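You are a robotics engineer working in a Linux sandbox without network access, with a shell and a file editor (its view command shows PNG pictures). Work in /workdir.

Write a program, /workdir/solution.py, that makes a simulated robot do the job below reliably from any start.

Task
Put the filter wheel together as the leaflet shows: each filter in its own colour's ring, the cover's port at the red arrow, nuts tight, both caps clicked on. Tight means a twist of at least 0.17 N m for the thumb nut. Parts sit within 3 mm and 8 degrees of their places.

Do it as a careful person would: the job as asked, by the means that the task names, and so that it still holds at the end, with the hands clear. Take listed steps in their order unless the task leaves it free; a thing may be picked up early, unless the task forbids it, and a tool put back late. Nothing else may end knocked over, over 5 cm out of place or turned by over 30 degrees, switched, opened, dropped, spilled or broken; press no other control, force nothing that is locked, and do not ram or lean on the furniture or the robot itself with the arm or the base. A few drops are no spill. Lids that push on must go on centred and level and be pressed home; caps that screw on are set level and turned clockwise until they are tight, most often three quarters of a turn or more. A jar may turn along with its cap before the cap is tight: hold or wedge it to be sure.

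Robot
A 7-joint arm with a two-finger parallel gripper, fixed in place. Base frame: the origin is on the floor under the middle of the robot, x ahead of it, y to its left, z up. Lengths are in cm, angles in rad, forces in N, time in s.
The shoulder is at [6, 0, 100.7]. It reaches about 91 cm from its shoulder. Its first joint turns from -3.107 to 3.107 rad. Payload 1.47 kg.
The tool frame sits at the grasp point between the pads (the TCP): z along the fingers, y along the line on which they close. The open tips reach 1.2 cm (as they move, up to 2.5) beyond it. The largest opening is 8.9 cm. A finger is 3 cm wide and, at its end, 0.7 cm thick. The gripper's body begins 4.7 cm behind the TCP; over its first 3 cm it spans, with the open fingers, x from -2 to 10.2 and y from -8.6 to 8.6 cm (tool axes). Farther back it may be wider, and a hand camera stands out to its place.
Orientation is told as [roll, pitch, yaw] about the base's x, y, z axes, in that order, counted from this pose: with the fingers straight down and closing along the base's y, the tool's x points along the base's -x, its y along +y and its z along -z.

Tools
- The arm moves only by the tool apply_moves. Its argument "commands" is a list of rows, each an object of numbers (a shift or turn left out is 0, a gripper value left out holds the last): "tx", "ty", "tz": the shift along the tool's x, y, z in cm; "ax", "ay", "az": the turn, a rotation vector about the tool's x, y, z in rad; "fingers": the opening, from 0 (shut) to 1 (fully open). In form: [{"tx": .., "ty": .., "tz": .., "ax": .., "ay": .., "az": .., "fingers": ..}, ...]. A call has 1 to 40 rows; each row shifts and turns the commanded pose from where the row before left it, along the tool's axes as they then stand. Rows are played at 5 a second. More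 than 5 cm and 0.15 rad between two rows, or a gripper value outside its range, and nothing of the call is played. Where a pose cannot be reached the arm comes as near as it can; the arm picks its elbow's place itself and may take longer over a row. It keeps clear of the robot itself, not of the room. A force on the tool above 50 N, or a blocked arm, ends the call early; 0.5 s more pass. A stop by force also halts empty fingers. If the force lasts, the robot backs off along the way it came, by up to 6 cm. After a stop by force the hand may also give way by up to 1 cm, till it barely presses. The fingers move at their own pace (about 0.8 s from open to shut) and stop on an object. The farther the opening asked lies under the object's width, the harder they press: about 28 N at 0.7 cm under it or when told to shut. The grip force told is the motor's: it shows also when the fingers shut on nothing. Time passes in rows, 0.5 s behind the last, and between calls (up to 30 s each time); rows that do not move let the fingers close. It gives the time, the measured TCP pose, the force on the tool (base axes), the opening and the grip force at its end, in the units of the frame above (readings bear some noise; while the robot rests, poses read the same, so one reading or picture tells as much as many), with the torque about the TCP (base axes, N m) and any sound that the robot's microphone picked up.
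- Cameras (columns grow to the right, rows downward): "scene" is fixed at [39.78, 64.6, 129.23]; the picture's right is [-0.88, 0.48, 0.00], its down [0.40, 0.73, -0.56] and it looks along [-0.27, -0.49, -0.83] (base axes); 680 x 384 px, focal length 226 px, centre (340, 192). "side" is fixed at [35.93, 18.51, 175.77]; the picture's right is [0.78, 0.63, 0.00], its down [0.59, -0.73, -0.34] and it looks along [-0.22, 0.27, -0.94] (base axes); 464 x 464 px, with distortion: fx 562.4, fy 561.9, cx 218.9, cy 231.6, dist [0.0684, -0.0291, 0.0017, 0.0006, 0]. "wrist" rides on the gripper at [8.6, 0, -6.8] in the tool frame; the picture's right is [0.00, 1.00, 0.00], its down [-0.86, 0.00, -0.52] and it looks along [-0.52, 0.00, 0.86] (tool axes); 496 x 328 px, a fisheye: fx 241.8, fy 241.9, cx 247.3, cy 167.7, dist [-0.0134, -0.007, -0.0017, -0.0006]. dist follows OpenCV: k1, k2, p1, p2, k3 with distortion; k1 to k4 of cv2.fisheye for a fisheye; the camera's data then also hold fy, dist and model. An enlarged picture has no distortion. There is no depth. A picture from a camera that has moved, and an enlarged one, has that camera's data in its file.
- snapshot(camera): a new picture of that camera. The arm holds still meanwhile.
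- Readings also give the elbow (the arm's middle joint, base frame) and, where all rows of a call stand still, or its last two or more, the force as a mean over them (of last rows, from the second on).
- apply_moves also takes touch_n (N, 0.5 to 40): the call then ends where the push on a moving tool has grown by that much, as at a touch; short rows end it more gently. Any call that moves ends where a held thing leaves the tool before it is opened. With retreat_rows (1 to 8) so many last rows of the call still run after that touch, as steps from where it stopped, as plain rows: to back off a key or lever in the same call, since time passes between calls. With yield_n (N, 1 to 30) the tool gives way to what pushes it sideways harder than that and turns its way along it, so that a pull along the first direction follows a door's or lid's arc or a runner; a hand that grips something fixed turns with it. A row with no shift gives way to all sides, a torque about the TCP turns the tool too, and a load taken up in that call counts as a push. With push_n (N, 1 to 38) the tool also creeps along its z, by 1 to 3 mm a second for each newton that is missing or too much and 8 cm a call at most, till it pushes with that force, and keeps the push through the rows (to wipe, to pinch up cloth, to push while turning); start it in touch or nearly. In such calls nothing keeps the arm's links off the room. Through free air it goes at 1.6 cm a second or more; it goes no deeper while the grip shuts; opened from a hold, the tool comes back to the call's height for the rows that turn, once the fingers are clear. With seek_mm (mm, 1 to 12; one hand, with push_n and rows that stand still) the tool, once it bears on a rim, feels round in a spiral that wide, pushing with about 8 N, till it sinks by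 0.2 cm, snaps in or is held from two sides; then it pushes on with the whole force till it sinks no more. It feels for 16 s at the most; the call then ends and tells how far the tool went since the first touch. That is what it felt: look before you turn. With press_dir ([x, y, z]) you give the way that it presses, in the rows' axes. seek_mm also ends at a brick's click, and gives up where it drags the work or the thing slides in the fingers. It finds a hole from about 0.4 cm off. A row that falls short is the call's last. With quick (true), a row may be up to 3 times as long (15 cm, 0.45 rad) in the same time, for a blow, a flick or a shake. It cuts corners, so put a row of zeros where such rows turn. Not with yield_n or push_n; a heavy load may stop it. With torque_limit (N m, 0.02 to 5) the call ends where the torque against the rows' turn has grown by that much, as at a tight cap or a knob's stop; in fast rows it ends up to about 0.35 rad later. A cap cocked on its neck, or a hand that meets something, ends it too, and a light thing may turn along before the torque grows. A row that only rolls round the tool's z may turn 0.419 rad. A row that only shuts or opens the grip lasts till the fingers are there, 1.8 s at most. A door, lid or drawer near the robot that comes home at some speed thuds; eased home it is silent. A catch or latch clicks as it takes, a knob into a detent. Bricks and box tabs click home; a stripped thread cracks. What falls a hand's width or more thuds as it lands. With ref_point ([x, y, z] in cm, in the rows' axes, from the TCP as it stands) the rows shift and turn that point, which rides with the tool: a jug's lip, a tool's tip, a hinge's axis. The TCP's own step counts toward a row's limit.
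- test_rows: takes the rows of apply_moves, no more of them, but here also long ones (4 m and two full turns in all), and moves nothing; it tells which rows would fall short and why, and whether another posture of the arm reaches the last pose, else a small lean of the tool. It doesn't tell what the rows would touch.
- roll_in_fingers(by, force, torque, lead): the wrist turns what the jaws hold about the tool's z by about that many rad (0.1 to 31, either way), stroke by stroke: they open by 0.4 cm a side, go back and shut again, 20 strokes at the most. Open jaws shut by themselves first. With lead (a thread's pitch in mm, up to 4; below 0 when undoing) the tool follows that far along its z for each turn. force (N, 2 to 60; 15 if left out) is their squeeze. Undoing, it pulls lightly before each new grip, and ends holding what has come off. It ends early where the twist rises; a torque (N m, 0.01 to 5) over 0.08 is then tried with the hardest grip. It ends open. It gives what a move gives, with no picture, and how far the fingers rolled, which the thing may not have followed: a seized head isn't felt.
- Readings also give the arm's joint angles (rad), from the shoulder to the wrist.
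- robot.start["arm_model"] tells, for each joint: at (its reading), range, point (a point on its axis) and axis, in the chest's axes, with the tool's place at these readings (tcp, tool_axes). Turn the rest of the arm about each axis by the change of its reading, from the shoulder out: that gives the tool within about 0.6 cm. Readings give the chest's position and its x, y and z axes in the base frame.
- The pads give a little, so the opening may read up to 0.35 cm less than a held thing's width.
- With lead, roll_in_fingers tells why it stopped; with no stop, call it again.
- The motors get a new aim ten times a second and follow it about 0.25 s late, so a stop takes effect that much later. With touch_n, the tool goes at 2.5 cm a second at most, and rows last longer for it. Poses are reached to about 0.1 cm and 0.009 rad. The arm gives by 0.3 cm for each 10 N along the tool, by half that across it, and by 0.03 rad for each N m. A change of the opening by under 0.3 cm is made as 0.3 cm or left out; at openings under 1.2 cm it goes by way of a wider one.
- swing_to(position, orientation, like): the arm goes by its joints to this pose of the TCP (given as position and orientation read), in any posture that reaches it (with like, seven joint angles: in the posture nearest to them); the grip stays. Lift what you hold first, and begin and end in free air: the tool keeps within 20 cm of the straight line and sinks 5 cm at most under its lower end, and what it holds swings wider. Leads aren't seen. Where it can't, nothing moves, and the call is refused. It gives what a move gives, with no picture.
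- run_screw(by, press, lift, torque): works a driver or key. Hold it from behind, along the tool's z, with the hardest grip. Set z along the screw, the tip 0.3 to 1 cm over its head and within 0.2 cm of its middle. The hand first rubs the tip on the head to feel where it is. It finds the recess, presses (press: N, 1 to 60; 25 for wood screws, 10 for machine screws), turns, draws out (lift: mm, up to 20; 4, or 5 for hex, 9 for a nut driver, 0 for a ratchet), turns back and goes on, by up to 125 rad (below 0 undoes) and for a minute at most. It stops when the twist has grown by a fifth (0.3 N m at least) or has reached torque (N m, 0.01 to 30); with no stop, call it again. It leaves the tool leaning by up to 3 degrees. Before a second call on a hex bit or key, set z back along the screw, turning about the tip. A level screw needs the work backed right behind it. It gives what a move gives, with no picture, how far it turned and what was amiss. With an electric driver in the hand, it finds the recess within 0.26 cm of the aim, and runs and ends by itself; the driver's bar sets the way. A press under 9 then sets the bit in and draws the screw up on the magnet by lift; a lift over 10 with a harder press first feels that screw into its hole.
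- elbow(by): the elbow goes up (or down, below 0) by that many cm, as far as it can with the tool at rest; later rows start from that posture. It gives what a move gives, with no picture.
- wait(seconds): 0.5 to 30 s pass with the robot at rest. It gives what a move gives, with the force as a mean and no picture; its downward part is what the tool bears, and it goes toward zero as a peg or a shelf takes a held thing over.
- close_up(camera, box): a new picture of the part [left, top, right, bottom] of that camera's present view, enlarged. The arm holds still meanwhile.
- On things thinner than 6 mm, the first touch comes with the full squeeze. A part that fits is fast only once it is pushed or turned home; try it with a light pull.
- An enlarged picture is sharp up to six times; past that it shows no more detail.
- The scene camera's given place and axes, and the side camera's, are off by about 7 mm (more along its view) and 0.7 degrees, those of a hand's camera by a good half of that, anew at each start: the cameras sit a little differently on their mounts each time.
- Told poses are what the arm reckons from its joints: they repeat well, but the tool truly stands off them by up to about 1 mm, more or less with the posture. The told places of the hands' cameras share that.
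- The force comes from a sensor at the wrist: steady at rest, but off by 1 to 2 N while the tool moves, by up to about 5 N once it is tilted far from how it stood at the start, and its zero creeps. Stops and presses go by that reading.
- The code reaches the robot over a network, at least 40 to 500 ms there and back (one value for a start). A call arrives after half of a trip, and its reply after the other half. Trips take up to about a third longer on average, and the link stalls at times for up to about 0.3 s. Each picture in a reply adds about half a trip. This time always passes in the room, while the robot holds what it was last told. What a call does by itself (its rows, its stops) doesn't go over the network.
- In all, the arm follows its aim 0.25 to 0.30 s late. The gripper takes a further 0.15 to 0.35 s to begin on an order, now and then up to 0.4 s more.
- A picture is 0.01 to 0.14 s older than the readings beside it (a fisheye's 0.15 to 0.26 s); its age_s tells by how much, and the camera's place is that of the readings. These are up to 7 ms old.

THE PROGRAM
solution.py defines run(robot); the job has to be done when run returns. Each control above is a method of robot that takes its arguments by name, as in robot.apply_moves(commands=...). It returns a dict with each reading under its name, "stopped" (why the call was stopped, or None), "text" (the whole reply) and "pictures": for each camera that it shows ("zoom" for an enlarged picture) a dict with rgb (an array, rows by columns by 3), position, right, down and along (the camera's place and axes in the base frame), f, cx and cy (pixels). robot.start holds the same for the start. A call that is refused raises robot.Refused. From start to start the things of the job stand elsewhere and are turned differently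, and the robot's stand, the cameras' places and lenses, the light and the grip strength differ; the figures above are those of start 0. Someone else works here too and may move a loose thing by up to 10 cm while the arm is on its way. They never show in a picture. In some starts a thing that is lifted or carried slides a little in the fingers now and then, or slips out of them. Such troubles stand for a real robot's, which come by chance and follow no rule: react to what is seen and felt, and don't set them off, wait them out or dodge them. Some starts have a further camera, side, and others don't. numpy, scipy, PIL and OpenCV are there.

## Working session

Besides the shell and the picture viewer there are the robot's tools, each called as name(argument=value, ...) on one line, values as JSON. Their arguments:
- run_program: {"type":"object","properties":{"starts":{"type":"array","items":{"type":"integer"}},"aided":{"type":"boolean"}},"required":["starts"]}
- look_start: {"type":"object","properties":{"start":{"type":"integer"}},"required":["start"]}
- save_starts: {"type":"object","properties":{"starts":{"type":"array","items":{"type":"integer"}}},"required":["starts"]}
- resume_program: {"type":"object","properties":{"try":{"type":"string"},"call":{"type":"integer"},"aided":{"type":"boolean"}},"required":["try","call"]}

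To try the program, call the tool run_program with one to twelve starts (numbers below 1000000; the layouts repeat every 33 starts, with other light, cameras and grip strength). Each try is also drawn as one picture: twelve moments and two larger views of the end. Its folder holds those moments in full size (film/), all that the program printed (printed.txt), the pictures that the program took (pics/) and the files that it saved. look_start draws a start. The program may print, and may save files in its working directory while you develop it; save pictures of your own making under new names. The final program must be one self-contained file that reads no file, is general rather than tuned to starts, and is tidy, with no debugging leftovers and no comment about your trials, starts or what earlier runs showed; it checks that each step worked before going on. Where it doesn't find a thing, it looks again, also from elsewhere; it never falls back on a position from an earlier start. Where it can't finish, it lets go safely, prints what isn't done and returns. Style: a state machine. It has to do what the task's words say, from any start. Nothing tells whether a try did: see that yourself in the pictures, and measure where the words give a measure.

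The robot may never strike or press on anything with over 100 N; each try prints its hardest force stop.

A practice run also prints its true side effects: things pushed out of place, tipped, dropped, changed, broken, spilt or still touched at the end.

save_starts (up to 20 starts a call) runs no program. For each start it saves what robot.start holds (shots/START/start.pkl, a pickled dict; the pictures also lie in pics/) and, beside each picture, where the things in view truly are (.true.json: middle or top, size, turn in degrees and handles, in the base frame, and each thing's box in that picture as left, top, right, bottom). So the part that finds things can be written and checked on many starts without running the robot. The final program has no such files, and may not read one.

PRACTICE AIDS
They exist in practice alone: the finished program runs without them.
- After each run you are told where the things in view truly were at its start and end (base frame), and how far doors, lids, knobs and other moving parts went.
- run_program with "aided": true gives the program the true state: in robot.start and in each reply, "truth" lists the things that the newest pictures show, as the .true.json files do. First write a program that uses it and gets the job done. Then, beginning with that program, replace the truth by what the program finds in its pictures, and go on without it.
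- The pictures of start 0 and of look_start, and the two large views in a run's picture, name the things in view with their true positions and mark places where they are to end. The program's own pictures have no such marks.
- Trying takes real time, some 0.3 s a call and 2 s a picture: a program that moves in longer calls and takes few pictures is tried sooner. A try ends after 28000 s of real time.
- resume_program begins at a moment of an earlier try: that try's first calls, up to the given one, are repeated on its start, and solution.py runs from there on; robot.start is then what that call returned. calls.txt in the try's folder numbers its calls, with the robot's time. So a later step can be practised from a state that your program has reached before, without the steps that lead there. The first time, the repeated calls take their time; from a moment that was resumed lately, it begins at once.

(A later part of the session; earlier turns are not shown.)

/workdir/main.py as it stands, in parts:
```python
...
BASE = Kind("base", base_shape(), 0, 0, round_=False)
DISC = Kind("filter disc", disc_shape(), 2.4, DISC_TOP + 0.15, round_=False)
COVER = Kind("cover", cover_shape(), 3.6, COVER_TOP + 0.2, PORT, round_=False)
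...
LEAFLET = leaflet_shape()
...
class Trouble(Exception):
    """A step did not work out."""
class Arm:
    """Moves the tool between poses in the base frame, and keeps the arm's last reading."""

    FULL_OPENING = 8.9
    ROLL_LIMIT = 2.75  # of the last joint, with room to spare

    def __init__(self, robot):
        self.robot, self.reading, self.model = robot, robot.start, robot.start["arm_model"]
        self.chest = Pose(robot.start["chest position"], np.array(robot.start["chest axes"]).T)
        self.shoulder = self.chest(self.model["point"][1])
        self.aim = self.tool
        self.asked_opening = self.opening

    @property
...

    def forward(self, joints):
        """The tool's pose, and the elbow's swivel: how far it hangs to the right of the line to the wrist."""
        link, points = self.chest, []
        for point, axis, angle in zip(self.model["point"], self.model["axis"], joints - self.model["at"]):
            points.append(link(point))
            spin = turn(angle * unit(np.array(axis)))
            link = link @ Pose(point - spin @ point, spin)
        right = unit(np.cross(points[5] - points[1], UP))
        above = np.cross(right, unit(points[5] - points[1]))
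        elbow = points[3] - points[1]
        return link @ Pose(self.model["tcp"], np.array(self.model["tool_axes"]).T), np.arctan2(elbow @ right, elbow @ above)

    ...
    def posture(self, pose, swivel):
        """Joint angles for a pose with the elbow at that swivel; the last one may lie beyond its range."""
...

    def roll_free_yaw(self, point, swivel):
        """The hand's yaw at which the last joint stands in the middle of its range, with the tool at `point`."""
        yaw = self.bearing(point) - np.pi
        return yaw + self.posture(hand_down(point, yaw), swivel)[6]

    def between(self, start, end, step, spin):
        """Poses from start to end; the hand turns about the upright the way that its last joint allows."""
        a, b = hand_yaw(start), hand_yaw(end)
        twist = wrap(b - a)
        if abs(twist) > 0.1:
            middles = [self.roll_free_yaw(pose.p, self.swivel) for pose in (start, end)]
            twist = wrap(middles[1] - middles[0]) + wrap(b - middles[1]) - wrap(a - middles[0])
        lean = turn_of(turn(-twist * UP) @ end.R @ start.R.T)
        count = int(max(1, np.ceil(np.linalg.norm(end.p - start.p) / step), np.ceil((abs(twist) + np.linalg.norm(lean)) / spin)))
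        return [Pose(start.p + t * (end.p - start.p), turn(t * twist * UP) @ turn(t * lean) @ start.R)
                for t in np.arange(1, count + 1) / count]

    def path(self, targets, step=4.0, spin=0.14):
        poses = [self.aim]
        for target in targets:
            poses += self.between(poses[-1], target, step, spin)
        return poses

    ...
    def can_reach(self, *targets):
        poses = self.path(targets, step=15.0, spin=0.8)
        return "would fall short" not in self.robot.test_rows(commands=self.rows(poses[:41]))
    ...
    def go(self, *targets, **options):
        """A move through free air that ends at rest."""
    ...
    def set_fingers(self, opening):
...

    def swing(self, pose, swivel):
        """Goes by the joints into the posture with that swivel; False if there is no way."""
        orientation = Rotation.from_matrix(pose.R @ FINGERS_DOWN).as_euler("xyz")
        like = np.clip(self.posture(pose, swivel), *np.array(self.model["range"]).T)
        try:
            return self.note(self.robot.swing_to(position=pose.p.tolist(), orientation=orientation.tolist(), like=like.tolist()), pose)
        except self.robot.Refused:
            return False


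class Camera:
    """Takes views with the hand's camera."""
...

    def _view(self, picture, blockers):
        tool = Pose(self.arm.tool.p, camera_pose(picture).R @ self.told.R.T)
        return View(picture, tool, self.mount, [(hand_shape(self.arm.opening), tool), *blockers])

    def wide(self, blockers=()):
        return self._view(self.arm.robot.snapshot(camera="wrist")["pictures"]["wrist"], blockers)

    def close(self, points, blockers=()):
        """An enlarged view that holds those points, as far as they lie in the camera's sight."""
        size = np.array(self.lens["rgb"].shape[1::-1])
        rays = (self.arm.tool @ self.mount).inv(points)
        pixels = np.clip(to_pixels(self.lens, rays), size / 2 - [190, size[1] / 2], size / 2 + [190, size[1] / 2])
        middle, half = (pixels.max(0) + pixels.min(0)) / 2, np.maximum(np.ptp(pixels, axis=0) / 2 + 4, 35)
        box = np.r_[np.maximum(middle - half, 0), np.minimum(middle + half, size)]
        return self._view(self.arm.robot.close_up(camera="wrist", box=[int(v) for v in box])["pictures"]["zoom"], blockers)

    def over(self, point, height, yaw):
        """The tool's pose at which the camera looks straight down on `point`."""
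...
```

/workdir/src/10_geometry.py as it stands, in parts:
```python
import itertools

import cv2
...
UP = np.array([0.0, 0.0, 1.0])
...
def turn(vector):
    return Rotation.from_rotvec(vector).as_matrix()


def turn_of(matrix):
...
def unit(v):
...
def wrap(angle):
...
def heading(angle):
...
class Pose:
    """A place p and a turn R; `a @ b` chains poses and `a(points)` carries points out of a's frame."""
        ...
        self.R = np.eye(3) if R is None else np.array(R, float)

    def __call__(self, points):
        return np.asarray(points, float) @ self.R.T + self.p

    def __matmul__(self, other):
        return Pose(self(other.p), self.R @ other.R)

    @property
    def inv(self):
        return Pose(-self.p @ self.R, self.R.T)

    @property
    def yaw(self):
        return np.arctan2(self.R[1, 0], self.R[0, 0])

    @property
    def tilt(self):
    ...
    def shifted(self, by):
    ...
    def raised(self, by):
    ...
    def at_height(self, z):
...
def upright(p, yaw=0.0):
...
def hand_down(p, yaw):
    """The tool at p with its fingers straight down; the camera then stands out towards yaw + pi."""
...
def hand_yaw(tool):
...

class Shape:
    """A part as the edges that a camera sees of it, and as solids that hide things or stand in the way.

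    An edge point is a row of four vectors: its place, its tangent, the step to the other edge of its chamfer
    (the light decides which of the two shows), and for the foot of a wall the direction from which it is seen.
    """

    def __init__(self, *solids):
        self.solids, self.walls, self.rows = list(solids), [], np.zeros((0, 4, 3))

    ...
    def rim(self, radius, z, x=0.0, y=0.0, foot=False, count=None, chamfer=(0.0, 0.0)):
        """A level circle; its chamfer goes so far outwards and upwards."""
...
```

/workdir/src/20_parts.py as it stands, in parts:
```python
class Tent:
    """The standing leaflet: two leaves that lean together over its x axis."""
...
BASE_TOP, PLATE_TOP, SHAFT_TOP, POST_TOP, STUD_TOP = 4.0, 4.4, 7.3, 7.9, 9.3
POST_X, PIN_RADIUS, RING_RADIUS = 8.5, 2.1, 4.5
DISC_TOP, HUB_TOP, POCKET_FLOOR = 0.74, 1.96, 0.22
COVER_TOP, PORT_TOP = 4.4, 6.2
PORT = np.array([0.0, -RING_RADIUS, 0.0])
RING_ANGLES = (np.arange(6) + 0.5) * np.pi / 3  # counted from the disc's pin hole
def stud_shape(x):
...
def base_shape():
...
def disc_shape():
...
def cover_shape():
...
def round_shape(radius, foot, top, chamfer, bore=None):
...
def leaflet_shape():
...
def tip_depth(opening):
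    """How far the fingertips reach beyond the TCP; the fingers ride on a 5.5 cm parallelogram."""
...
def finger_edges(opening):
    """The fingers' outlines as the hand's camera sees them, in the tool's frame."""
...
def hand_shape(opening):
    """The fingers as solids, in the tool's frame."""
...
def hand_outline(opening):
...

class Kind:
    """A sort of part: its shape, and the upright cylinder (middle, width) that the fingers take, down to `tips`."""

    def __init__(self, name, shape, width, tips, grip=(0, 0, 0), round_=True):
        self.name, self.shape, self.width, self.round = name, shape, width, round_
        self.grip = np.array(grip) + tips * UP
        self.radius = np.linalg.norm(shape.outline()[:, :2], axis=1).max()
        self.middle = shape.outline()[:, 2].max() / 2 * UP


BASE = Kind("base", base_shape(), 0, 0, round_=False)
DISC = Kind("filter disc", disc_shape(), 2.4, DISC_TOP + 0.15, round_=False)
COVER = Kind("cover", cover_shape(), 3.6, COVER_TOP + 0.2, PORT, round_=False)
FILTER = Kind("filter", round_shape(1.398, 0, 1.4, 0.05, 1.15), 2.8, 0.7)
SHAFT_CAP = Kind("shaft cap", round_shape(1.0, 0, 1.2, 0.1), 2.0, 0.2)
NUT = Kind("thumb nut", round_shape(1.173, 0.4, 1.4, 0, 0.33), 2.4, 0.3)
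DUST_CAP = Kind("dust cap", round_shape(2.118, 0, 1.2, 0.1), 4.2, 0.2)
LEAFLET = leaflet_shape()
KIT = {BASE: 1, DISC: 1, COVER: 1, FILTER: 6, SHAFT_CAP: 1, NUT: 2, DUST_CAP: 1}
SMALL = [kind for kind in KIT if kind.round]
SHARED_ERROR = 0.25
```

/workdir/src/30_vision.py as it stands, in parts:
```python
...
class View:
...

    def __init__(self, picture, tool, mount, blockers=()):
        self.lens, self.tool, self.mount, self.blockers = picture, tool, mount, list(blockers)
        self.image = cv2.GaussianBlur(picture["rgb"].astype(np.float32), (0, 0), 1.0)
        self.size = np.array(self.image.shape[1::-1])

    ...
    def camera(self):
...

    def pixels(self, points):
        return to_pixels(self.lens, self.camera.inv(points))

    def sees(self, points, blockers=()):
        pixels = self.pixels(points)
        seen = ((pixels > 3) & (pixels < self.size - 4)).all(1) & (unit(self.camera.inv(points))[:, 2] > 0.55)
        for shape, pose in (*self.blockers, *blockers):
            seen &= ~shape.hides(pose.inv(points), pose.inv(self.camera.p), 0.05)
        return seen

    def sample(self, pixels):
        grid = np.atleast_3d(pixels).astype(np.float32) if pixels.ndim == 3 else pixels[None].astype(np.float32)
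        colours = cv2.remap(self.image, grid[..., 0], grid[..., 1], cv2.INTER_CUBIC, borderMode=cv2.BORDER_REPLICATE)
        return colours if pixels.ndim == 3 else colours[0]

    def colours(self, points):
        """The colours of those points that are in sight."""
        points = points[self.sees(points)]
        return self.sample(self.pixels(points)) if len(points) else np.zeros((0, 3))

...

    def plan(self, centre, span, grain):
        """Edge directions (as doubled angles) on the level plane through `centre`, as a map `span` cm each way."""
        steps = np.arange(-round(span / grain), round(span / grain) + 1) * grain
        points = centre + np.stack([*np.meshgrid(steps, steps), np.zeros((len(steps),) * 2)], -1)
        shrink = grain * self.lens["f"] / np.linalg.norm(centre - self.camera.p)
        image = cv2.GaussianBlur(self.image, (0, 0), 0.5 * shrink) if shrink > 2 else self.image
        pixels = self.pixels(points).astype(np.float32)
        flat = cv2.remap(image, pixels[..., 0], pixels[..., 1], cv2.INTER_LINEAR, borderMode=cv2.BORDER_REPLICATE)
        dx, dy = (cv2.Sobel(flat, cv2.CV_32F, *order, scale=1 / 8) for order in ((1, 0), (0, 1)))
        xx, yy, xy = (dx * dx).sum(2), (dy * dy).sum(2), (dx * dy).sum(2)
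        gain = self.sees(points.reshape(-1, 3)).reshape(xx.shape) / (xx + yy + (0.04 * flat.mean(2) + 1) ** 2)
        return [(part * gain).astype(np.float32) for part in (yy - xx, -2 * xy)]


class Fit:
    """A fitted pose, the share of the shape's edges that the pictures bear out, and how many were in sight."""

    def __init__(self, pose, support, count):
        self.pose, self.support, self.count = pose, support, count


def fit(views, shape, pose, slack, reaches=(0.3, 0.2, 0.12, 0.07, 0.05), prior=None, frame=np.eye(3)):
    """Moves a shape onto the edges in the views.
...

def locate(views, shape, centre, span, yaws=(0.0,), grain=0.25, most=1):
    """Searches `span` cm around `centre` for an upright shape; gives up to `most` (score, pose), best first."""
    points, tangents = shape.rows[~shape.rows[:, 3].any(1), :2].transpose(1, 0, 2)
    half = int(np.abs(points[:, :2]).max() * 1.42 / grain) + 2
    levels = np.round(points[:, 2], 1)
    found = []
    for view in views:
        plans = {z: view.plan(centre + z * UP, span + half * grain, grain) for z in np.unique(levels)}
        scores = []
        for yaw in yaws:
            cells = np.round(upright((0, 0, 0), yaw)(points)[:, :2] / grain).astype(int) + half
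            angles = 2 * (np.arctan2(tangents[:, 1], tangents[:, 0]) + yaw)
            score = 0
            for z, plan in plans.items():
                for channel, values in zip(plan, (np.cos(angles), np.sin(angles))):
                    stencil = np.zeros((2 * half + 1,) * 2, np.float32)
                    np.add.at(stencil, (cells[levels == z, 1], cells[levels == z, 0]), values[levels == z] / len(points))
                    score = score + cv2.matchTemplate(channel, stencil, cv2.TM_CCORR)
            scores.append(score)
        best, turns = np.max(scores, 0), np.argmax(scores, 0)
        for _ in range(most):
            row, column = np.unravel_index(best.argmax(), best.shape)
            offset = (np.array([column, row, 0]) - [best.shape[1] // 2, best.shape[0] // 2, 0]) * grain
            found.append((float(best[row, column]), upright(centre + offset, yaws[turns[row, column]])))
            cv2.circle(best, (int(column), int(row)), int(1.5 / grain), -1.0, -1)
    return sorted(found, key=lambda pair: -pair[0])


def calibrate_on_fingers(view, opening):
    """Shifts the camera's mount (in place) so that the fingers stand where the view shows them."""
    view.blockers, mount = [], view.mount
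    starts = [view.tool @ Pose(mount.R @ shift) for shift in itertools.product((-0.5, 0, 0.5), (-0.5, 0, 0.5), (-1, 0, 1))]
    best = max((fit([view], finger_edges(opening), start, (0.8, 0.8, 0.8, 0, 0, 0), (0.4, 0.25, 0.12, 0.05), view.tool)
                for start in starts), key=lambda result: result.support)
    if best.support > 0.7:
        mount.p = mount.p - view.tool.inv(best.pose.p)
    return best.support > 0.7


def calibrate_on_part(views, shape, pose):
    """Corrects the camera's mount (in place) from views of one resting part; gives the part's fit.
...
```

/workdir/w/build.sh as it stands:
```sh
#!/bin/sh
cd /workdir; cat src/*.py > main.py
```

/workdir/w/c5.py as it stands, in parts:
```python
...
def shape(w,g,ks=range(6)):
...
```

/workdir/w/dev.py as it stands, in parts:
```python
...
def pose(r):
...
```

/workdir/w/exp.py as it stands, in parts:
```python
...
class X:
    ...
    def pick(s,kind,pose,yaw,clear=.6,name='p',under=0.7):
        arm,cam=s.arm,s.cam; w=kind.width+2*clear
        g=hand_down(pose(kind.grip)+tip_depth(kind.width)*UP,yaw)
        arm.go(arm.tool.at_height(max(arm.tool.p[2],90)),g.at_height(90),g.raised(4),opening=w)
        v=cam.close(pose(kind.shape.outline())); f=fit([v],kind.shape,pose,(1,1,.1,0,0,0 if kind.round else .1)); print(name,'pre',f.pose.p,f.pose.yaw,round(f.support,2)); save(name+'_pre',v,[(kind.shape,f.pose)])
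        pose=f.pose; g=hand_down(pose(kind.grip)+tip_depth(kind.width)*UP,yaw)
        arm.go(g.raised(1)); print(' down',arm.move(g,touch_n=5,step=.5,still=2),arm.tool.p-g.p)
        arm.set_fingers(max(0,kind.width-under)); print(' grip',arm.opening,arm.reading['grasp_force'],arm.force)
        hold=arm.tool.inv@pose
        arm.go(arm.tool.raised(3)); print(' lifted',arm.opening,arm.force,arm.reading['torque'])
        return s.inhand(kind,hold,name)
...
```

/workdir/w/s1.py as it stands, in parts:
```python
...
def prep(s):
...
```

```bash
cd /workdir; python3 - <<'E'
p='src/30_vision.py'; s=open(p).read()
a=s.index('    def plan(self'); b=s.index('class Fit:')
s=s[:a]+'''    def plan(self, centre, span, grain):
        """The picture laid onto the level plane through `centre`, `span` cm each way, and where that is in sight."""
        steps = np.arange(-round(span / grain), round(span / grain) + 1) * grain
        points = centre + np.stack([*np.meshgrid(steps, steps), np.zeros((len(steps),) * 2)], -1)
        shrink = grain * self.lens["f"] / np.linalg.norm(centre - self.camera.p)
        image = cv2.GaussianBlur(self.image, (0, 0), 0.5 * shrink) if shrink > 2 else self.image
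        pixels = self.pixels(points).astype(np.float32)
        flat = cv2.remap(image, pixels[..., 0], pixels[..., 1], cv2.INTER_LINEAR, borderMode=cv2.BORDER_REPLICATE)
        coarse = points[::2, ::2]
        seen = self.sees(coarse.reshape(-1, 3)).reshape(coarse.shape[:2]).repeat(2, 0).repeat(2, 1)
        return flat, seen[:len(steps), :len(steps)]

    def edge_plan(self, centre, span, grain):
        """The plan's edge directions as two maps: the cosine and the sine of the doubled angle."""
        flat, seen = self.plan(centre, span, grain)
        dx, dy = (cv2.Sobel(flat, cv2.CV_32F, *order, scale=1 / 8) for order in ((1, 0), (0, 1)))
        xx, yy, xy = (dx * dx).sum(2), (dy * dy).sum(2), (dx * dy).sum(2)
        gain = seen / (xx + yy + (0.04 * flat.mean(2) + 1) ** 2)
        return np.dstack([(yy - xx) * gain, -2 * xy * gain]).astype(np.float32)


'''+s[b:]
a=s.index('def locate'); b=s.index('def calibrate_on_fingers')
s=s[:a]+'''def best_fit(views, shape, starts, slack, **options):
    return max((fit(views, shape, start, slack, **options) for start in starts), key=lambda result: result.support)


def peaks(scores, centre, grain, most):
    """The best places in a stack of score maps around `centre`, as (score, place, index of the map)."""
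    best, which = np.max(scores, 0), np.argmax(scores, 0)
    found = []
    for _ in range(most):
        row, column = np.unravel_index(best.argmax(), best.shape)
        offset = np.array([column - best.shape[1] // 2, row - best.shape[0] // 2, 0]) * grain
        found.append((float(best[row, column]), centre + offset, which[row, column]))
        cv2.circle(best, (int(column), int(row)), int(1.8 / grain), -9.0, -1)
    return found


def locate(view, shapes, centre, span, grain, most=1):
    """Searches `span` cm around `centre` for the level edges of any of the shapes; gives peaks."""
    edges = [shape.rows[~shape.rows[:, 3].any(1), :2] for shape in shapes]
    half = int(max(np.abs(rows[:, 0, :2]).max() for rows in edges) / grain) + 2
    heights = np.concatenate(edges)[:, 0, 2]
    bands = [np.round(rows[:, 0, 2] - heights.min()) for rows in edges]
    plans = {band: view.edge_plan(centre + heights[np.concatenate(bands) == band].mean() * UP, span + half * grain, grain)
             for band in np.unique(np.concatenate(bands))}
    scores = []
    for rows, levels in zip(edges, bands):
        column, row = (np.round(rows[:, 0, :2] / grain).astype(int) + half).T
        angles = 2 * np.arctan2(rows[:, 1, 1], rows[:, 1, 0])
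        scores.append(0)
        for band in np.unique(levels):
            stencil = np.zeros((2 * half + 1, 2 * half + 1, 2), np.float32)
            np.add.at(stencil, (row, column), heading(angles)[:, :2] * (levels == band)[:, None] / len(rows))
            scores[-1] += cv2.matchTemplate(plans[band], stencil, cv2.TM_CCORR)
    return peaks(scores, centre, grain, most)


def tint(colours):
    """Colours without their brightness: the direction tells the hue and the length the saturation."""
    red, green, blue = np.moveaxis(np.asarray(colours, float), -1, 0)
    return np.stack([red - (green + blue) / 2, 0.87 * (green - blue)], -1) / (np.max(colours, -1)[..., None] + 8)


def own_tint(colours):
    """The tint of a painted face, taken from the spots that glare has washed out least."""
    tints = tint(colours)
    strength = np.linalg.norm(tints, axis=1)
    return np.median(tints[strength >= np.median(strength)], axis=0)


def locate_leaflet(views, centre, bench_tint, paper_tint):
    """Seeks the leaflet's foot: bare bench before it and beside its ends, paper behind it. Gives (score, pose)."""
    grain, half, span = 0.5, 54, 55
    bare = []
    for view in views:
        flat, seen = view.plan(centre, span + half * grain, grain)
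        to_paper, to_bench = (np.linalg.norm(tint(flat) - other, axis=2) for other in (paper_tint, bench_tint))
        bare.append(np.where(seen, np.clip(2 * (to_paper - to_bench) / np.linalg.norm(paper_tint - bench_tint), -1, 1), -9))
    bare = np.max(bare, 0)
    bare = np.where(bare < -1, 0, bare).astype(np.float32)
    steps = np.arange(-half, half + 1) * grain
    cells, yaws, scores = np.stack([*np.meshgrid(steps, steps), np.zeros((len(steps),) * 2)], -1), np.radians(np.arange(0, 360, 2)), []
    for yaw in yaws:
        x, y, _ = np.moveaxis(upright((0, 0, 0), -yaw)(cells), -1, 0)
        beyond = np.abs(x) - Tent.HALF_WIDTH
        zones = (beyond < 0) & (y < 0) & (y > -3), (beyond < 0) & (y > 0) & (y < 3), (beyond > 0) & (beyond < 3) & (np.abs(y - 1) < 1)
        stencil = sum(sign * zone / zone.sum() for sign, zone in zip((1, -1, 0.6), zones))
        scores.append(cv2.matchTemplate(bare, stencil.astype(np.float32), cv2.TM_CCORR))
    score, place, index = peaks(scores, centre, grain, 1)[0]
    return score, upright(place, yaws[index]) @ Pose((0, Tent.HALF_DEPTH, 0))


'''+s[b:]
s=s.replace('''    best = max((fit([view], finger_edges(opening), start, (0.8, 0.8, 0.8, 0, 0, 0), (0.4, 0.25, 0.12, 0.05), view.tool)
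                for start in starts), key=lambda result: result.support)''','''    best = best_fit([view], finger_edges(opening), starts, (0.8, 0.8, 0.8, 0, 0, 0), reaches=(0.4, 0.25, 0.12, 0.05), prior=view.tool)''')
open(p,'w').write(s)
p='src/10_geometry.py'; s=open(p).read()
s=s.replace('''class Shape:
''','''class Placed:
    """A solid at a pose."""

    def __init__(self, solid, pose):
        self.solid, self.pose = solid, pose

    def distance(self, points):
        return self.solid.distance(self.pose.inv(points))

    def hides(self, points, eye, margin):
        return self.solid.hides(self.pose.inv(points), self.pose.inv(eye), margin)

    def outline(self):
        return self.pose(self.solid.outline())


class Shape:
''')
s=s.replace('''    @property
    def points(self):''','''    def at(self, pose):
        """The shape moved to an upright pose."""
        moved = Shape(*(Placed(solid, pose) for solid in self.solids))
        moved.walls = [(radius, heights, pose(foot)) for radius, heights, foot in self.walls]
        moved.rows = self.rows @ pose.R.T + np.outer((1, 0, 0, 0), pose.p)
        return moved

    @property
    def points(self):''')
open(p,'w').write(s)
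E
sh w/build.sh
cat > w/s3.py <<'E'
from s1 import *
for s in (28,21,26,22,9,24):
    V,T=prep(s)
    tp=lambda n,a=0: upright([*T[n][0]['centre'][:2],74],np.radians(T[n][0]['yaw']+a))
    d,b,lf=tp('filter disc',60),tp('filter wheel base'),tp('leaflet')
    # height search
    t0=time.time(); out=''
    rings=Shape(); rings.rows=DISC.shape.rows[DISC.shape.points[:,2]<1]
    sh=[rings.at(upright((0,0,0),a)) for a in np.arange(6)*np.pi/18]
    for v in V:
        r=max((locate(v,sh,np.r_[v.camera.p[:2],z],.7*(v.camera.p[2]-z),.007*(v.camera.p[2]-z))[0] for z in v.camera.p[2]-28*1.06**np.arange(15)),key=lambda r:r[0])
        f=fit([v],DISC.shape,upright(r[1],r[2]*np.pi/18),(2,2,3,0,0,.2),(.6,.4,.3,.2))
        out+=f' | {r[0]:.2f} z{r[1][2]:.1f} {f.pose.p-d.p} {f.support:.2f}'
    print(s,out,round(time.time()-t0,1)); t0=time.time()
    big=[(BASE.shape,b),(DISC.shape,d),(COVER.shape,tp('wheel cover'))]
    ring=heading(np.arange(60)*np.pi/30)
    paper=np.median(tint(np.concatenate([v.colours(b(ring*7+[0,0,4])) for v in V])),0)
    for v in V: v.blockers+=big
    bench=np.median(tint(np.concatenate([v.colours(b(ring*14)) for v in V])),0)
    sc,p=locate_leaflet(V,b.p,bench,paper); e=lf.inv@p
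    f=fit(V,LEAFLET,p,(1,1,0,0,0,.03),(.8,.6,.4,.3)); e2=lf.inv@f.pose
    print('   leaflet',paper,bench,round(sc,2),e.p,round(np.degrees(e.yaw),1),'fit',e2.p,round(np.degrees(e2.yaw),1),round(f.support,2),round(time.time()-t0,1),[round(locate_leaflet([v],b.p,bench,paper)[0],2) for v in V])
E
cd w; python3 s3.py
```

```text
28  | 0.74 z73.2 [ 0.102 -0.313  0.179] 0.80 | 0.30 z67.7 [48.26  11.009 -9.419] 0.23 | 0.33 z67.7 [43.927 13.535 -6.788] 0.25 | 0.25 z78.2 [48.274 -5.743  4.383] 0.18 7.3
   leaflet [0.03  0.066] [-0.159 -0.08 ] 2.42 [-0.356  0.346  0.   ] 1.0 fit [-0.544  0.183  0.   ] 0.4 0.81 2.5 [1.63, 2.23, 1.61, 1.55]
21  | 0.69 z73.5 [ 0.064 -0.107  0.416] 0.72 | 0.28 z61.8 [ 50.618  14.022 -13.219] 0.32 | 0.32 z58.4 [ 43.229  19.364 -14.946] 0.28 | 0.28 z70.8 [57.476 -0.694 -4.558] 0.27 9.0
   leaflet [0.054 0.043] [-0.136 -0.102] 2.38 [ 0.022 -0.075  0.   ] -0.0 fit [-0.017 -0.073 -0.   ] -0.5 0.86 2.9 [1.74, 1.75, 1.61, 1.6]
26  | 0.22 z67.8 [-16.457  -7.601  -3.443] 0.21 | 0.69 z73.4 [-0.193  0.028 -0.029] 0.87 | 0.79 z73.4 [-0.108  0.195  0.088] 0.84 | 0.71 z73.4 [0.144 0.166 0.162] 0.65 8.3
   leaflet [0.149 0.109] [-0.045 -0.022] 2.32 [-0.347  0.322  0.   ] 0.0 fit [-0.099  0.382  0.   ] 0.3 0.84 3.2 [1.74, 1.61, 1.71, 1.8]
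22  | 0.61 z74.5 [-0.111  0.028  0.021] 0.95 | 0.79 z74.4 [-0.101  0.065 -0.006] 0.79 | 0.33 z74.4 [47.903 12.797 -0.174] 0.27 | 0.18 z66.4 [64.004 -4.099 -7.878] 0.18 7.5
   leaflet [0.02  0.047] [-0.167 -0.098] 2.41 [-0.362  0.557  0.   ] 1.0 fit [-0.164  0.505  0.   ] 0.1 0.9 2.5 [1.62, 2.2, 1.81, 1.7]
9  | 0.69 z73.8 [0.152 0.048 0.187] 0.70 | 0.29 z65.3 [ 33.199  -1.493 -10.087] 0.31 | 0.34 z62.1 [ 26.353   2.328 -12.729] 0.31 | 0.29 z81.0 [45.664 -6.037  6.72 ] 0.27 8.2
   leaflet [0.014 0.016] [-0.171 -0.127] 2.32 [ 0.082 -0.355  0.   ] -3.0 fit [ 0.113  0.036 -0.   ] -0.2 0.85 2.4 [1.58, 1.84, 1.72, 1.69]
24  | 0.59 z73.8 [-0.07  -0.214  0.148] 0.80 | 0.75 z73.6 [-0.079 -0.193  0.307] 0.79 | 0.30 z65.1 [39.222 14.546 -7.859] 0.28 | 0.26 z54.9 [ 10.353  11.805 -16.663] 0.36 10.4
   leaflet [0.123 0.078] [-0.069 -0.059] 2.31 [-0.387 -0.254  0.   ] 1.0 fit [-0.266 -0.003  0.   ] 0.4 0.82 2.3 [1.63, 2.1, 1.45, 1.53]
```

```bash
cd /workdir; python3 - <<'E'
p='src/10_geometry.py'; s=open(p).read()
s=s.replace("import itertools\n","import copy\nimport enum\nimport itertools\n")
s=s.replace("    return Rotation.from_rotvec(vector).as_matrix()","    return cv2.Rodrigues(np.asarray(vector, float))[0]")
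open(p,'w').write(s)

p='src/20_parts.py'; s=open(p).read()
a=s.index('class Kind:')
s=s[:a]+'''class Kind:
    """A sort of part: its shape, and the upright cylinder (width, middle) that the fingers take, down to `tips`."""

    def __init__(self, name, shape, width=0.0, tips=0.0, middle=(0, 0, 0), is_round=False):
        self.name, self.shape, self.width, self.is_round = name, shape, width, is_round
        self.grip = np.array(middle) + tips * UP
        self.outline = shape.outline()
        self.radius = np.linalg.norm(self.outline[:, :2], axis=1).max()
        self.height = self.outline[:, 2].max()


BASE = Kind("base", base_shape())
DISC = Kind("filter disc", disc_shape(), 2.4, DISC_TOP + 0.15)
COVER = Kind("cover", cover_shape(), 3.6, COVER_TOP + 0.2, PORT)
FILTER = Kind("filter", round_shape(1.398, 0, 1.4, 0.05, 1.15), 2.8, 0.45, is_round=True)
SHAFT_CAP = Kind("shaft cap", round_shape(1.0, 0, 1.2, 0.1), 2.0, 0.2, is_round=True)
NUT = Kind("thumb nut", round_shape(1.173, 0.4, 1.4, 0, 0.33), 2.4, 0.25, is_round=True)
DUST_CAP = Kind("dust cap", round_shape(2.118, 0, 1.2, 0.1), 4.24, 0.2, is_round=True)
LEAFLET = leaflet_shape()
KIT = {BASE: 1, DISC: 1, COVER: 1, FILTER: 6, SHAFT_CAP: 1, NUT: 2, DUST_CAP: 1}
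SMALL = [kind for kind in KIT if kind.is_round]
SHARED_ERROR = 0.25  # neighbouring edge points err alike, so each counts only this much


'''
open(p,'w').write(s)

p='src/30_vision.py'; s=open(p).read()
s=s.replace('''    def pixels(self, points):''','''    def behind(self, blockers):
        """The same view, with more things in the way."""
        view = copy.copy(self)
        view.blockers = self.blockers + list(blockers)
        return view

    def pixels(self, points):''')
s=s.replace("def sees(self, points, blockers=()):","def sees(self, points):").replace("for shape, pose in (*self.blockers, *blockers):","for shape, pose in self.blockers:")
s=s.replace("def __init__(self, picture, tool, mount, blockers=()):\n        self.lens, self.tool, self.mount, self.blockers = picture, tool, mount, list(blockers)","def __init__(self, picture, tool, mount, blockers):\n        self.lens, self.tool, self.mount, self.blockers = picture, tool, mount, blockers")
s=s.replace("        grid = np.atleast_3d(pixels).astype(np.float32) if pixels.ndim == 3 else pixels[None].astype(np.float32)\n        colours = cv2.remap(self.image, grid[..., 0], grid[..., 1], cv2.INTER_CUBIC, borderMode=cv2.BORDER_REPLICATE)\n        return colours if pixels.ndim == 3 else colours[0]","        grid = pixels.astype(np.float32)\n        return cv2.remap(self.image, grid[..., 0], grid[..., 1], cv2.INTER_CUBIC, borderMode=cv2.BORDER_REPLICATE)")
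s=s.replace("return self.sample(self.pixels(points)) if len(points)","return self.sample(self.pixels(points[None]))[0] if len(points)")
open(p,'w').write(s)

p='src/40_arm.py'; s=open(p).read()
a=s.index('    def between('); b=s.index('    def path(')
s=s[:a]+'''    def between(self, start, end, step, spin):
        """Poses from start to end, on an arc round the shoulder; the hand turns the way that its last joint allows."""
        a, b = hand_yaw(start), hand_yaw(end)
        twist = wrap(b - a)
        if abs(twist) > 0.3:
            middles = [self.roll_free_yaw(pose.p) for pose in (start, end)]
            twist = wrap(middles[1] - middles[0]) + wrap(b - middles[1]) - wrap(a - middles[0])
        lean = turn_of(turn(-twist * UP) @ end.R @ start.R.T)
        first, last = (np.array([self.reach(pose.p), self.bearing(pose.p), pose.p[2]]) for pose in (start, end))
        length = np.linalg.norm((last - first) * [1, max(first[0], last[0]), 1])
        count = int(max(1, np.ceil(length / step), np.ceil((abs(twist) + np.linalg.norm(lean)) / spin)))
        return [Pose(self.point(*first + t * (last - first)), turn(t * twist * UP) @ turn(t * lean) @ start.R)
                for t in np.arange(1, count + 1) / count]

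'''+s[b:]
s=s.replace('''    def forward(self, joints):''','''    def reach(self, point):
        return np.linalg.norm((point - self.shoulder)[:2])

    def point(self, reach, bearing, z):
        return np.r_[self.shoulder[:2], z] + reach * heading(bearing)

    def forward(self, joints):''')
s=s.replace('''    def roll_free_yaw(self, point, swivel):''','''    def roll_free_yaw(self, point):''').replace("return yaw + self.posture(hand_down(point, yaw), swivel)[6]","return yaw + self.posture(hand_down(point, yaw), self.SWIVEL)[6]")
s=s.replace("    ROLL_LIMIT = 2.75  # of the last joint, with room to spare\n","    SWIVEL = 0.5  # keeps the elbow away from the robot's mast\n")
s=s.replace('''    def path(self, targets, step=4.0, spin=0.14):
        poses = [self.aim]''','''    def path(self, targets, step=4.0, spin=0.14, start=None):
        poses = [start or self.aim]''')
s=s.replace('''    def swing(self, pose, swivel):
        """Goes by the joints into the posture with that swivel; False if there is no way."""''','''    def swing(self, pose):
        """Goes by the joints into the working posture; False if there is no way."""''').replace("like = np.clip(self.posture(pose, swivel)","like = np.clip(self.posture(pose, self.SWIVEL)")
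s=s.replace("def _view(self, picture, blockers):","def _view(self, picture):").replace("[(hand_shape(self.arm.opening), tool), *blockers])","[(hand_shape(self.arm.opening), tool)])").replace("def wide(self, blockers=()):","def wide(self):").replace('["wrist"], blockers)','["wrist"])').replace("def close(self, points, blockers=()):","def close(self, points):").replace('["zoom"], blockers)','["zoom"])')
open(p,'w').write(s)
E
cat > src/50_bench.py <<'E'
# --------------------------------------------------------------------- bench

class Part:
    """A part of the kit. Its pose is None while it is in the hand or lost."""

    def __init__(self, kind, pose, colour=None):
        self.kind, self.pose, self.colour = kind, pose, colour
        self.mounted = False


class Bench:
    """What is known of the bench: its height, the parts and the leaflet."""

    def __init__(self):
        self.height, self.leaflet, self.parts = None, None, []

    def all(self, kind):
        return [part for part in self.parts if part.kind is kind]

    def the(self, kind):
        return self.all(kind)[0]

    @property
    def known(self):
        return [part for part in self.parts if part.pose is not None]

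    def lacks(self, kind):
        return sum(part.kind is kind for part in self.known) < KIT[kind]

    def obstacles(self, *without):
        things = [(part.kind.shape, part.pose) for part in self.known if part not in without]
        return things + ([(LEAFLET, self.leaflet)] if self.leaflet else [])

    def clearance(self, points, *without):
        return min((shape.distance(pose.inv(points)).min() for shape, pose in self.obstacles(*without)), default=np.inf)

    @property
    def top(self):
        """The height of the highest part."""
        return max([self.height + STUD_TOP] + [part.pose.p[2] + part.kind.height for part in self.known])

    def note(self, kind, pose, colour=None):
        """Keeps a part that was seen: a new one, or one that has moved."""
        loose = [part for part in self.all(kind) if not part.mounted]
        if len(self.all(kind)) < KIT[kind]:
            self.parts.append(Part(kind, pose, colour))
        elif kind is FILTER and loose:
            min(loose, key=lambda part: np.linalg.norm(part.colour - colour)).pose = pose
        elif loose:
            self.move(min(loose, key=lambda part: part.pose is not None), pose)

    def move(self, part, pose):
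        """Sets a part's pose; what is mounted goes along with the base."""
        if part.kind is BASE:
            for other in self.known:
                if other.mounted:
                    other.pose = pose @ part.pose.inv @ other.pose
        part.pose = pose


class Scout:
    """Finds things with the hand's camera, and takes the hand across the bench without touching them."""

    LOOKOUT_RISE = 17.0  # of the camera, above the shoulder
    HEADROOM = 2.5

    def __init__(self, arm, camera, bench):
        self.arm, self.camera, self.bench = arm, camera, bench
        self.first_bearing = arm.bearing(arm.tool.p)

    # ---- moving about

    def cruise_height(self, load=None):
        """The tool's height at which the fingers, or the points of its load, pass over every part."""
        hang = 2.5 if load is None else max(2.5, load[:, 2].max())
        return self.bench.top + self.HEADROOM + hang

    def route(self, goal, load=None, start=None):
        """Waypoints to `goal`: up, across past the leaflet, and no further down than the cruise height."""
        start = start or self.arm.aim
        outline = hand_outline(6.0) if load is None else np.r_[hand_outline(6.0), load]
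        low = self.cruise_height(load)
        start, goal = (pose.at_height(max(pose.p[2], low)) for pose in (start, goal))
        inner = self.arm.point(42.0, (self.arm.bearing(start.p) + self.arm.bearing(goal.p)) / 2, max(start.p[2], goal.p[2]))
        ways = [[], [Pose(start.p, goal.R)], [Pose(goal.p, start.R)], [Pose(inner, start.R), Pose(inner, goal.R)],
                [pose.at_height(max(pose.p[2], self.bench.height + Tent.HEIGHT + 4)) for pose in (start, goal)]]
        if self.bench.leaflet is None:
            return [start, goal]

        def room(poses):
            return LEAFLET.distance(self.bench.leaflet.inv(np.concatenate([pose(outline) for pose in poses]))).min()

        enough = min(3.0, room([start, goal]) - 0.1)
        way = next((way for way in ways if room(self.arm.path([*way, goal], 5.0, 0.3, start)) > enough), ways[-1])
        return [start, *way, goal]

    def travel(self, goal, load=None, opening=None):
        self.arm.go(*self.route(goal, load), opening=opening)

    def take_posture(self):
        """High above the bench, swings the elbow to where it has room for all that follows."""
        bearing = np.clip(self.arm.bearing(self.arm.tool.p), 0.0, 1.3)
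        stage = hand_down(self.arm.point(46.0, bearing, self.arm.shoulder[2] + 6), bearing - np.pi)
        self.arm.move(self.arm.aim.at_height(max(stage.p[2], self.arm.aim.p[2])), stage)
        self.arm.swing(stage)

    def hover(self, point, height, yaws=(0.0,)):
        """Stands the tool over a point, at the first of the yaws (from the roll-free one) that can be reached."""
        for attempt in range(2):
            for yaw in yaws:
                goal = hand_down(point + height * UP, self.arm.roll_free_yaw(point) + yaw)
                if self.arm.can_reach(*self.route(goal)):
                    return self.travel(goal)
            if not attempt:
                self.take_posture()
        raise Trouble("the arm cannot get over that place")

    # ---- looking at one thing

    def fit_part(self, view, part, starts, slack, **options):
        return best_fit([view.behind(self.bench.obstacles(part))], part.kind.shape, starts, slack, **options)

    def confirm(self, part):
        """Takes a close look at where a part should rest and corrects its pose; False if it is not there."""
        pose, spin = part.pose, 0 if part.kind.is_round else 0.05
        view = self.camera.close(pose(part.kind.outline))
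        for spread in ((0.0,), (-0.4, 0.0, 0.4)):
            starts = [pose.shifted([x, y, 0]) for x in spread for y in spread]
            result = self.fit_part(view, part, starts, (1, 1, 0.15, 0, 0, spin), reaches=(0.4, 0.25, 0.15, 0.08, 0.05))
            if result.support > 0.65:
                self.bench.move(part, result.pose)
                return True
        return False

    # ---- searching

    def find_height(self, view):
        """Seeks the disc at all distances from the camera, which gives the bench's height."""
        rings = Shape()
        rings.rows = DISC.shape.rows[DISC.shape.points[:, 2] == DISC_TOP]
        yaws = np.radians(np.arange(0, 60, 10))
        shapes = [rings.at(upright((0, 0, 0), yaw)) for yaw in yaws]
        score, place, index = max((locate(view, shapes, view.camera.p - drop * UP, 0.7 * drop, 0.007 * drop)[0]
                                   for drop in 28 * 1.06 ** np.arange(15)), key=lambda peak: peak[0])
        if score > 0.45:
            pose = fit([view], DISC.shape, upright(place, yaws[index]), (2, 2, 3, 0, 0, 0.2), (0.6, 0.4, 0.3, 0.2)).pose
            result = fit([self.camera.close(pose(DISC.outline))], DISC.shape, pose, (1, 1, 1, 0, 0, 0.1))
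            if result.support > 0.65:
                self.bench.height = result.pose.p[2]
                self.bench.note(DISC, result.pose)

    def find_large(self, view, kind):
        """Seeks the base, the disc or the cover; the disc's yaw comes out only to a sixth of a turn."""
        yaws = np.radians(np.arange(0, 60 if kind is DISC else 360, 6))
        shapes = [kind.shape.at(upright((0, 0, 0), yaw)) for yaw in yaws]
        centre = np.r_[view.camera.p[:2], self.bench.height]
        for score, place, index in locate(view, shapes, centre, 0.7 * (view.camera.p[2] - centre[2]), 0.4, 3):
            rough = fit([view], kind.shape, upright(place, yaws[index]), (1, 1, 0.2, 0, 0, 0.1), (0.8, 0.5, 0.3, 0.2))
            if score > 0.3 and rough.support > 0.4 and rough.count > 0.5 * len(kind.shape.points):
                result = fit([self.camera.close(rough.pose(kind.outline))], kind.shape, rough.pose, (1, 1, 0.2, 0, 0, 0.1))
                if result.support > 0.65:
                    return self.bench.note(kind, result.pose)

    def identify(self, place):
        """Takes a close look at something round, and keeps it if it is one of the small parts."""
        view = self.camera.close(place + 3 * DUST_CAP.outline).behind(self.bench.obstacles())
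        starts = [Pose(place + [x, y, 0]) for x, y in ((0, 0), (0.3, 0), (-0.3, 0), (0, 0.3), (0, -0.3))]
        fits = {kind: best_fit([view], kind.shape, starts, (1, 1, 0.1, 0, 0, 0), reaches=(0.3, 0.2, 0.1)) for kind in SMALL}
        kind = max(fits, key=lambda kind: fits[kind].support)
        pose = fits[kind].pose
        face = pose(1.27 * heading(np.linspace(0, 2 * np.pi, 60)) + FILTER.height * UP)
        if fits[kind].support > 0.7 and view.sees(face).mean() > 0.8:
            self.bench.note(kind, pose, own_tint(view.colours(face)))

    def find_small(self, view):
        circles = [Shape().rim(kind.radius, 1.3, count=40) for kind in SMALL]
        centre = np.r_[view.camera.p[:2], self.bench.height]
        drop = view.camera.p[2] - centre[2]
        for score, place, _ in locate(view, circles, centre, 0.7 * drop, drop / 260, 24):
            if score > 0.5 and self.bench.clearance(place[None] + 0.5 * UP) > 0.5 and any(map(self.bench.lacks, SMALL)):
                self.identify(place)

    def find_leaflet(self, views):
        base, ring = self.bench.the(BASE).pose, heading(np.linspace(0, 2 * np.pi, 60))
        paper = np.concatenate([view.colours(base(7 * ring + BASE_TOP * UP)) for view in views])
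        views = [view.behind(self.bench.obstacles()) for view in views]
        bench = np.concatenate([view.colours(base(14 * ring)) for view in views])
        score, pose = locate_leaflet(views, base.p, *(np.median(tint(colours), 0) for colours in (bench, paper)))
        if score > 1.95:
            result = fit(views, LEAFLET, pose, (1, 1, 0, 0, 0, 0.03), (0.8, 0.6, 0.4, 0.3))
            self.bench.leaflet = result.pose if result.support > 0.5 else None

    def take_stock(self, view):
        """Seeks whatever the kit still lacks in a wide view taken from where the hand stands."""
        for kind in (BASE, DISC, COVER):
            if self.bench.lacks(kind):
                self.find_large(view.behind(self.bench.obstacles()), kind)
        if any(map(self.bench.lacks, SMALL)):
            self.find_small(view.behind(self.bench.obstacles()))

    def survey(self):
        """Looks the bench over from high up, working outwards from what is known, until nothing is missing."""
        bench, arm, views = self.bench, self.arm, []
        for sweep, reach in enumerate((52.0, 64.0, 42.0)):
            bearings = [b for b in self.first_bearing + np.radians(np.arange(-150, 151, 30) + 10 * sweep) if abs(b) < 2.1]
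            left = list(bearings)
            while left and (any(map(bench.lacks, KIT)) or (bench.leaflet is None and len(views) < 6)):
                focus = np.mean([arm.bearing(part.pose.p) for part in bench.known] or [self.first_bearing])
                bearing = left.pop(int(np.argmin(np.abs(np.array(left) - focus))))
                lookout = self.camera.over(arm.point(reach, bearing, arm.shoulder[2]), self.LOOKOUT_RISE, bearing - np.pi / 2)
                way = arm.aim.at_height(max(arm.aim.p[2], lookout.p[2] - 4)), lookout
                if not arm.can_reach(*way):
                    continue
                arm.go(*way)
                views.append(self.camera.wide())
                if bench.height is None:
                    self.find_height(views[-1])
                    if bench.height is None:
                        continue
                    left = [b for b in bearings if b != bearing]
                self.take_stock(views[-1])
                if bench.leaflet is None and not bench.lacks(BASE):
                    self.find_leaflet(views)
        return not any(map(bench.lacks, KIT))

    def seek_near(self, place):
        """Seeks what is missing around a place, from three sides, and then all over the bench."""
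        for yaw in (0.0, 1.6, -1.6):
            self.hover(np.r_[place[:2], self.bench.height], 26.0, (yaw, 0.0))
            self.take_stock(self.camera.wide())
            if not any(map(self.bench.lacks, KIT)):
                return True
        return self.survey()


E
cat > src/60_job.py <<'E'
# ----------------------------------------------------------------------- job

class Step:
    """One part and its seat.

    `seat` is the part's final pose in the frame of `host`; the part meets it `mouth` cm higher, and goes in
    freely until it is `rest` cm short of it. `guide` is the pin that it goes over, in the base's frame.
    """

    def __init__(self, name, part, host, seat, mouth, rest=0.0, guide=None):
        self.name, self.part, self.host, self.seat = name, part, host, seat
        self.mouth, self.rest, self.guide = mouth, rest, guide


class State(enum.Enum):
    SURVEY = enum.auto()
    READ_DISC = enum.auto()
    READ_BASE = enum.auto()
    NEXT_STEP = enum.auto()
    APPROACH = enum.auto()
    SEARCH = enum.auto()
    GRASP = enum.auto()
    CARRY = enum.auto()
    ALIGN = enum.auto()
    INSERT = enum.auto()
    RELEASE = enum.auto()
    PRESS = enum.auto()
    SCREW = enum.auto()
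    CHECK = enum.auto()
    RECOVER = enum.auto()
    RETIRE = enum.auto()
    DONE = enum.auto()


def yellowness(colours):
    return tint(colours) @ [0.5, 0.87]


class Job:
    """The state machine. Each state is the method of its name, which returns the next state or raises Trouble."""

    ATTEMPTS = 8
    TOUCH = 5.0  # N
    NUT_PITCH = 1.0  # mm
    NUT_TWISTS = (0.25, 0.22, 0.195)  # N m; the lower ones are for a grip that slips at the higher

    def __init__(self, robot):
        self.robot, self.arm, self.bench = robot, Arm(robot), Bench()
        self.camera = Camera(self.arm)
        self.scout = Scout(self.arm, self.camera, self.bench)
        self.ring_colours = self.steps = None
        self.hold = self.source = self.place_yaw = None
        self.troubles = self.misses = 0

    def run(self):
        state = State.SURVEY
        while state is not State.DONE:
            try:
                state = getattr(self, state.name.lower())()
            except (Trouble, self.robot.Refused) as trouble:
                self.troubles += 1
                print(f"{self.step.name if self.steps else 'looking round'}: {trouble}")
                state = State.DONE if state is State.RETIRE else State.RECOVER if self.troubles < self.ATTEMPTS else State.RETIRE
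        left = ["all of it"] if self.steps is None else [step.name for step in self.steps]
        print("Not done: " + ", ".join(left) if left else "The filter wheel is put together.")

    @property
    def step(self):
        return self.steps[0]

    @property
    def kind(self):
        return self.step.part.kind

    @property
    def seat(self):
        return upright(self.step.host.pose(self.step.seat.p), self.step.host.pose.yaw + self.step.seat.yaw)

    # ---- getting to know the kit

    def survey(self):
        arm = self.arm
        self.scout.take_posture()
        for yaw in (0.0, 1.0, -1.0):
            arm.go(hand_down(arm.aim.p, hand_yaw(arm.aim) + yaw), opening=4.4)
            if calibrate_on_fingers(self.camera.close(arm.tool(finger_edges(arm.opening).points)), arm.opening):
                break
        if not self.scout.survey():
            print("Not found: " + ", ".join(kind.name for kind in KIT if self.bench.lacks(kind)))
            return State.RETIRE
        return State.READ_DISC

    def find(self, part, height, yaws=(0.0, 1.0, -1.0)):
        """Stands over a part and confirms it there, seeking it first if it has moved."""
        for _ in range(3):
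            self.scout.hover(part.pose.p, height, yaws)
            if self.scout.confirm(part):
                return
            place, part.pose = part.pose.p, None
            if not self.scout.seek_near(place):
                break
        raise Trouble(f"the {part.kind.name} is not to be found")

    def read_disc(self):
        """Turns the hand over the disc: that calibrates the camera and shows the pin hole and the rings' colours."""
        disc, views = self.bench.the(DISC), []
        self.find(disc, 0.0)
        middle = hand_yaw(self.arm.aim)
        for yaw in (-1.7, 0.0, 1.7):
            self.scout.travel(hand_down(disc.pose.p, middle + yaw))
            views.append(self.camera.close(disc.pose(DISC.outline)).behind(self.bench.obstacles(disc)))
        result = calibrate_on_part(views, DISC.shape, disc.pose)
        if result.support < 0.7:
            raise Trouble("the views of the disc do not agree")
        self.bench.height = result.pose.p[2]
        disc.pose = self.turn_to_pin_hole(views, upright(result.pose.p, result.pose.yaw))
        paint = 1.73 * heading(np.linspace(0, 2 * np.pi, 40)) + DISC_TOP * UP
        self.ring_colours = [own_tint(np.concatenate([view.colours(disc.pose(paint + centre)) for view in views]))
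                             for centre in RING_RADIUS * heading(RING_ANGLES)]
        return State.READ_BASE

    @staticmethod
    def turn_to_pin_hole(views, pose):
        """Of the six poses that fit the disc's rings, the one that fits the brass ring too."""
        brass = 0.38 * heading(np.linspace(0, 2 * np.pi, 24)) + [PIN_RADIUS, 0, DISC_TOP]
        views = [view.behind([(Shape(DISC.shape.solids[1]), pose)]) for view in views]
        poses = [pose @ upright((0, 0, 0), turns * np.pi / 3) for turns in range(6)]
        scores = [yellowness(np.concatenate([view.colours(pose(brass)) for view in views])).sum() / (24 * len(views)) for pose in poses]
        if max(scores) < np.median(scores) + 0.1:
            raise Trouble("the disc's brass ring does not show")
        return poses[int(np.argmax(scores))]

    def read_base(self):
        """Finds the red arrow and the drive pin, and lays down the steps in the leaflet's order."""
        bench, base = self.bench, self.bench.the(BASE)
        angles, pin_scores, arrow_scores = np.radians(np.arange(0, 360, 2)), 0, 0
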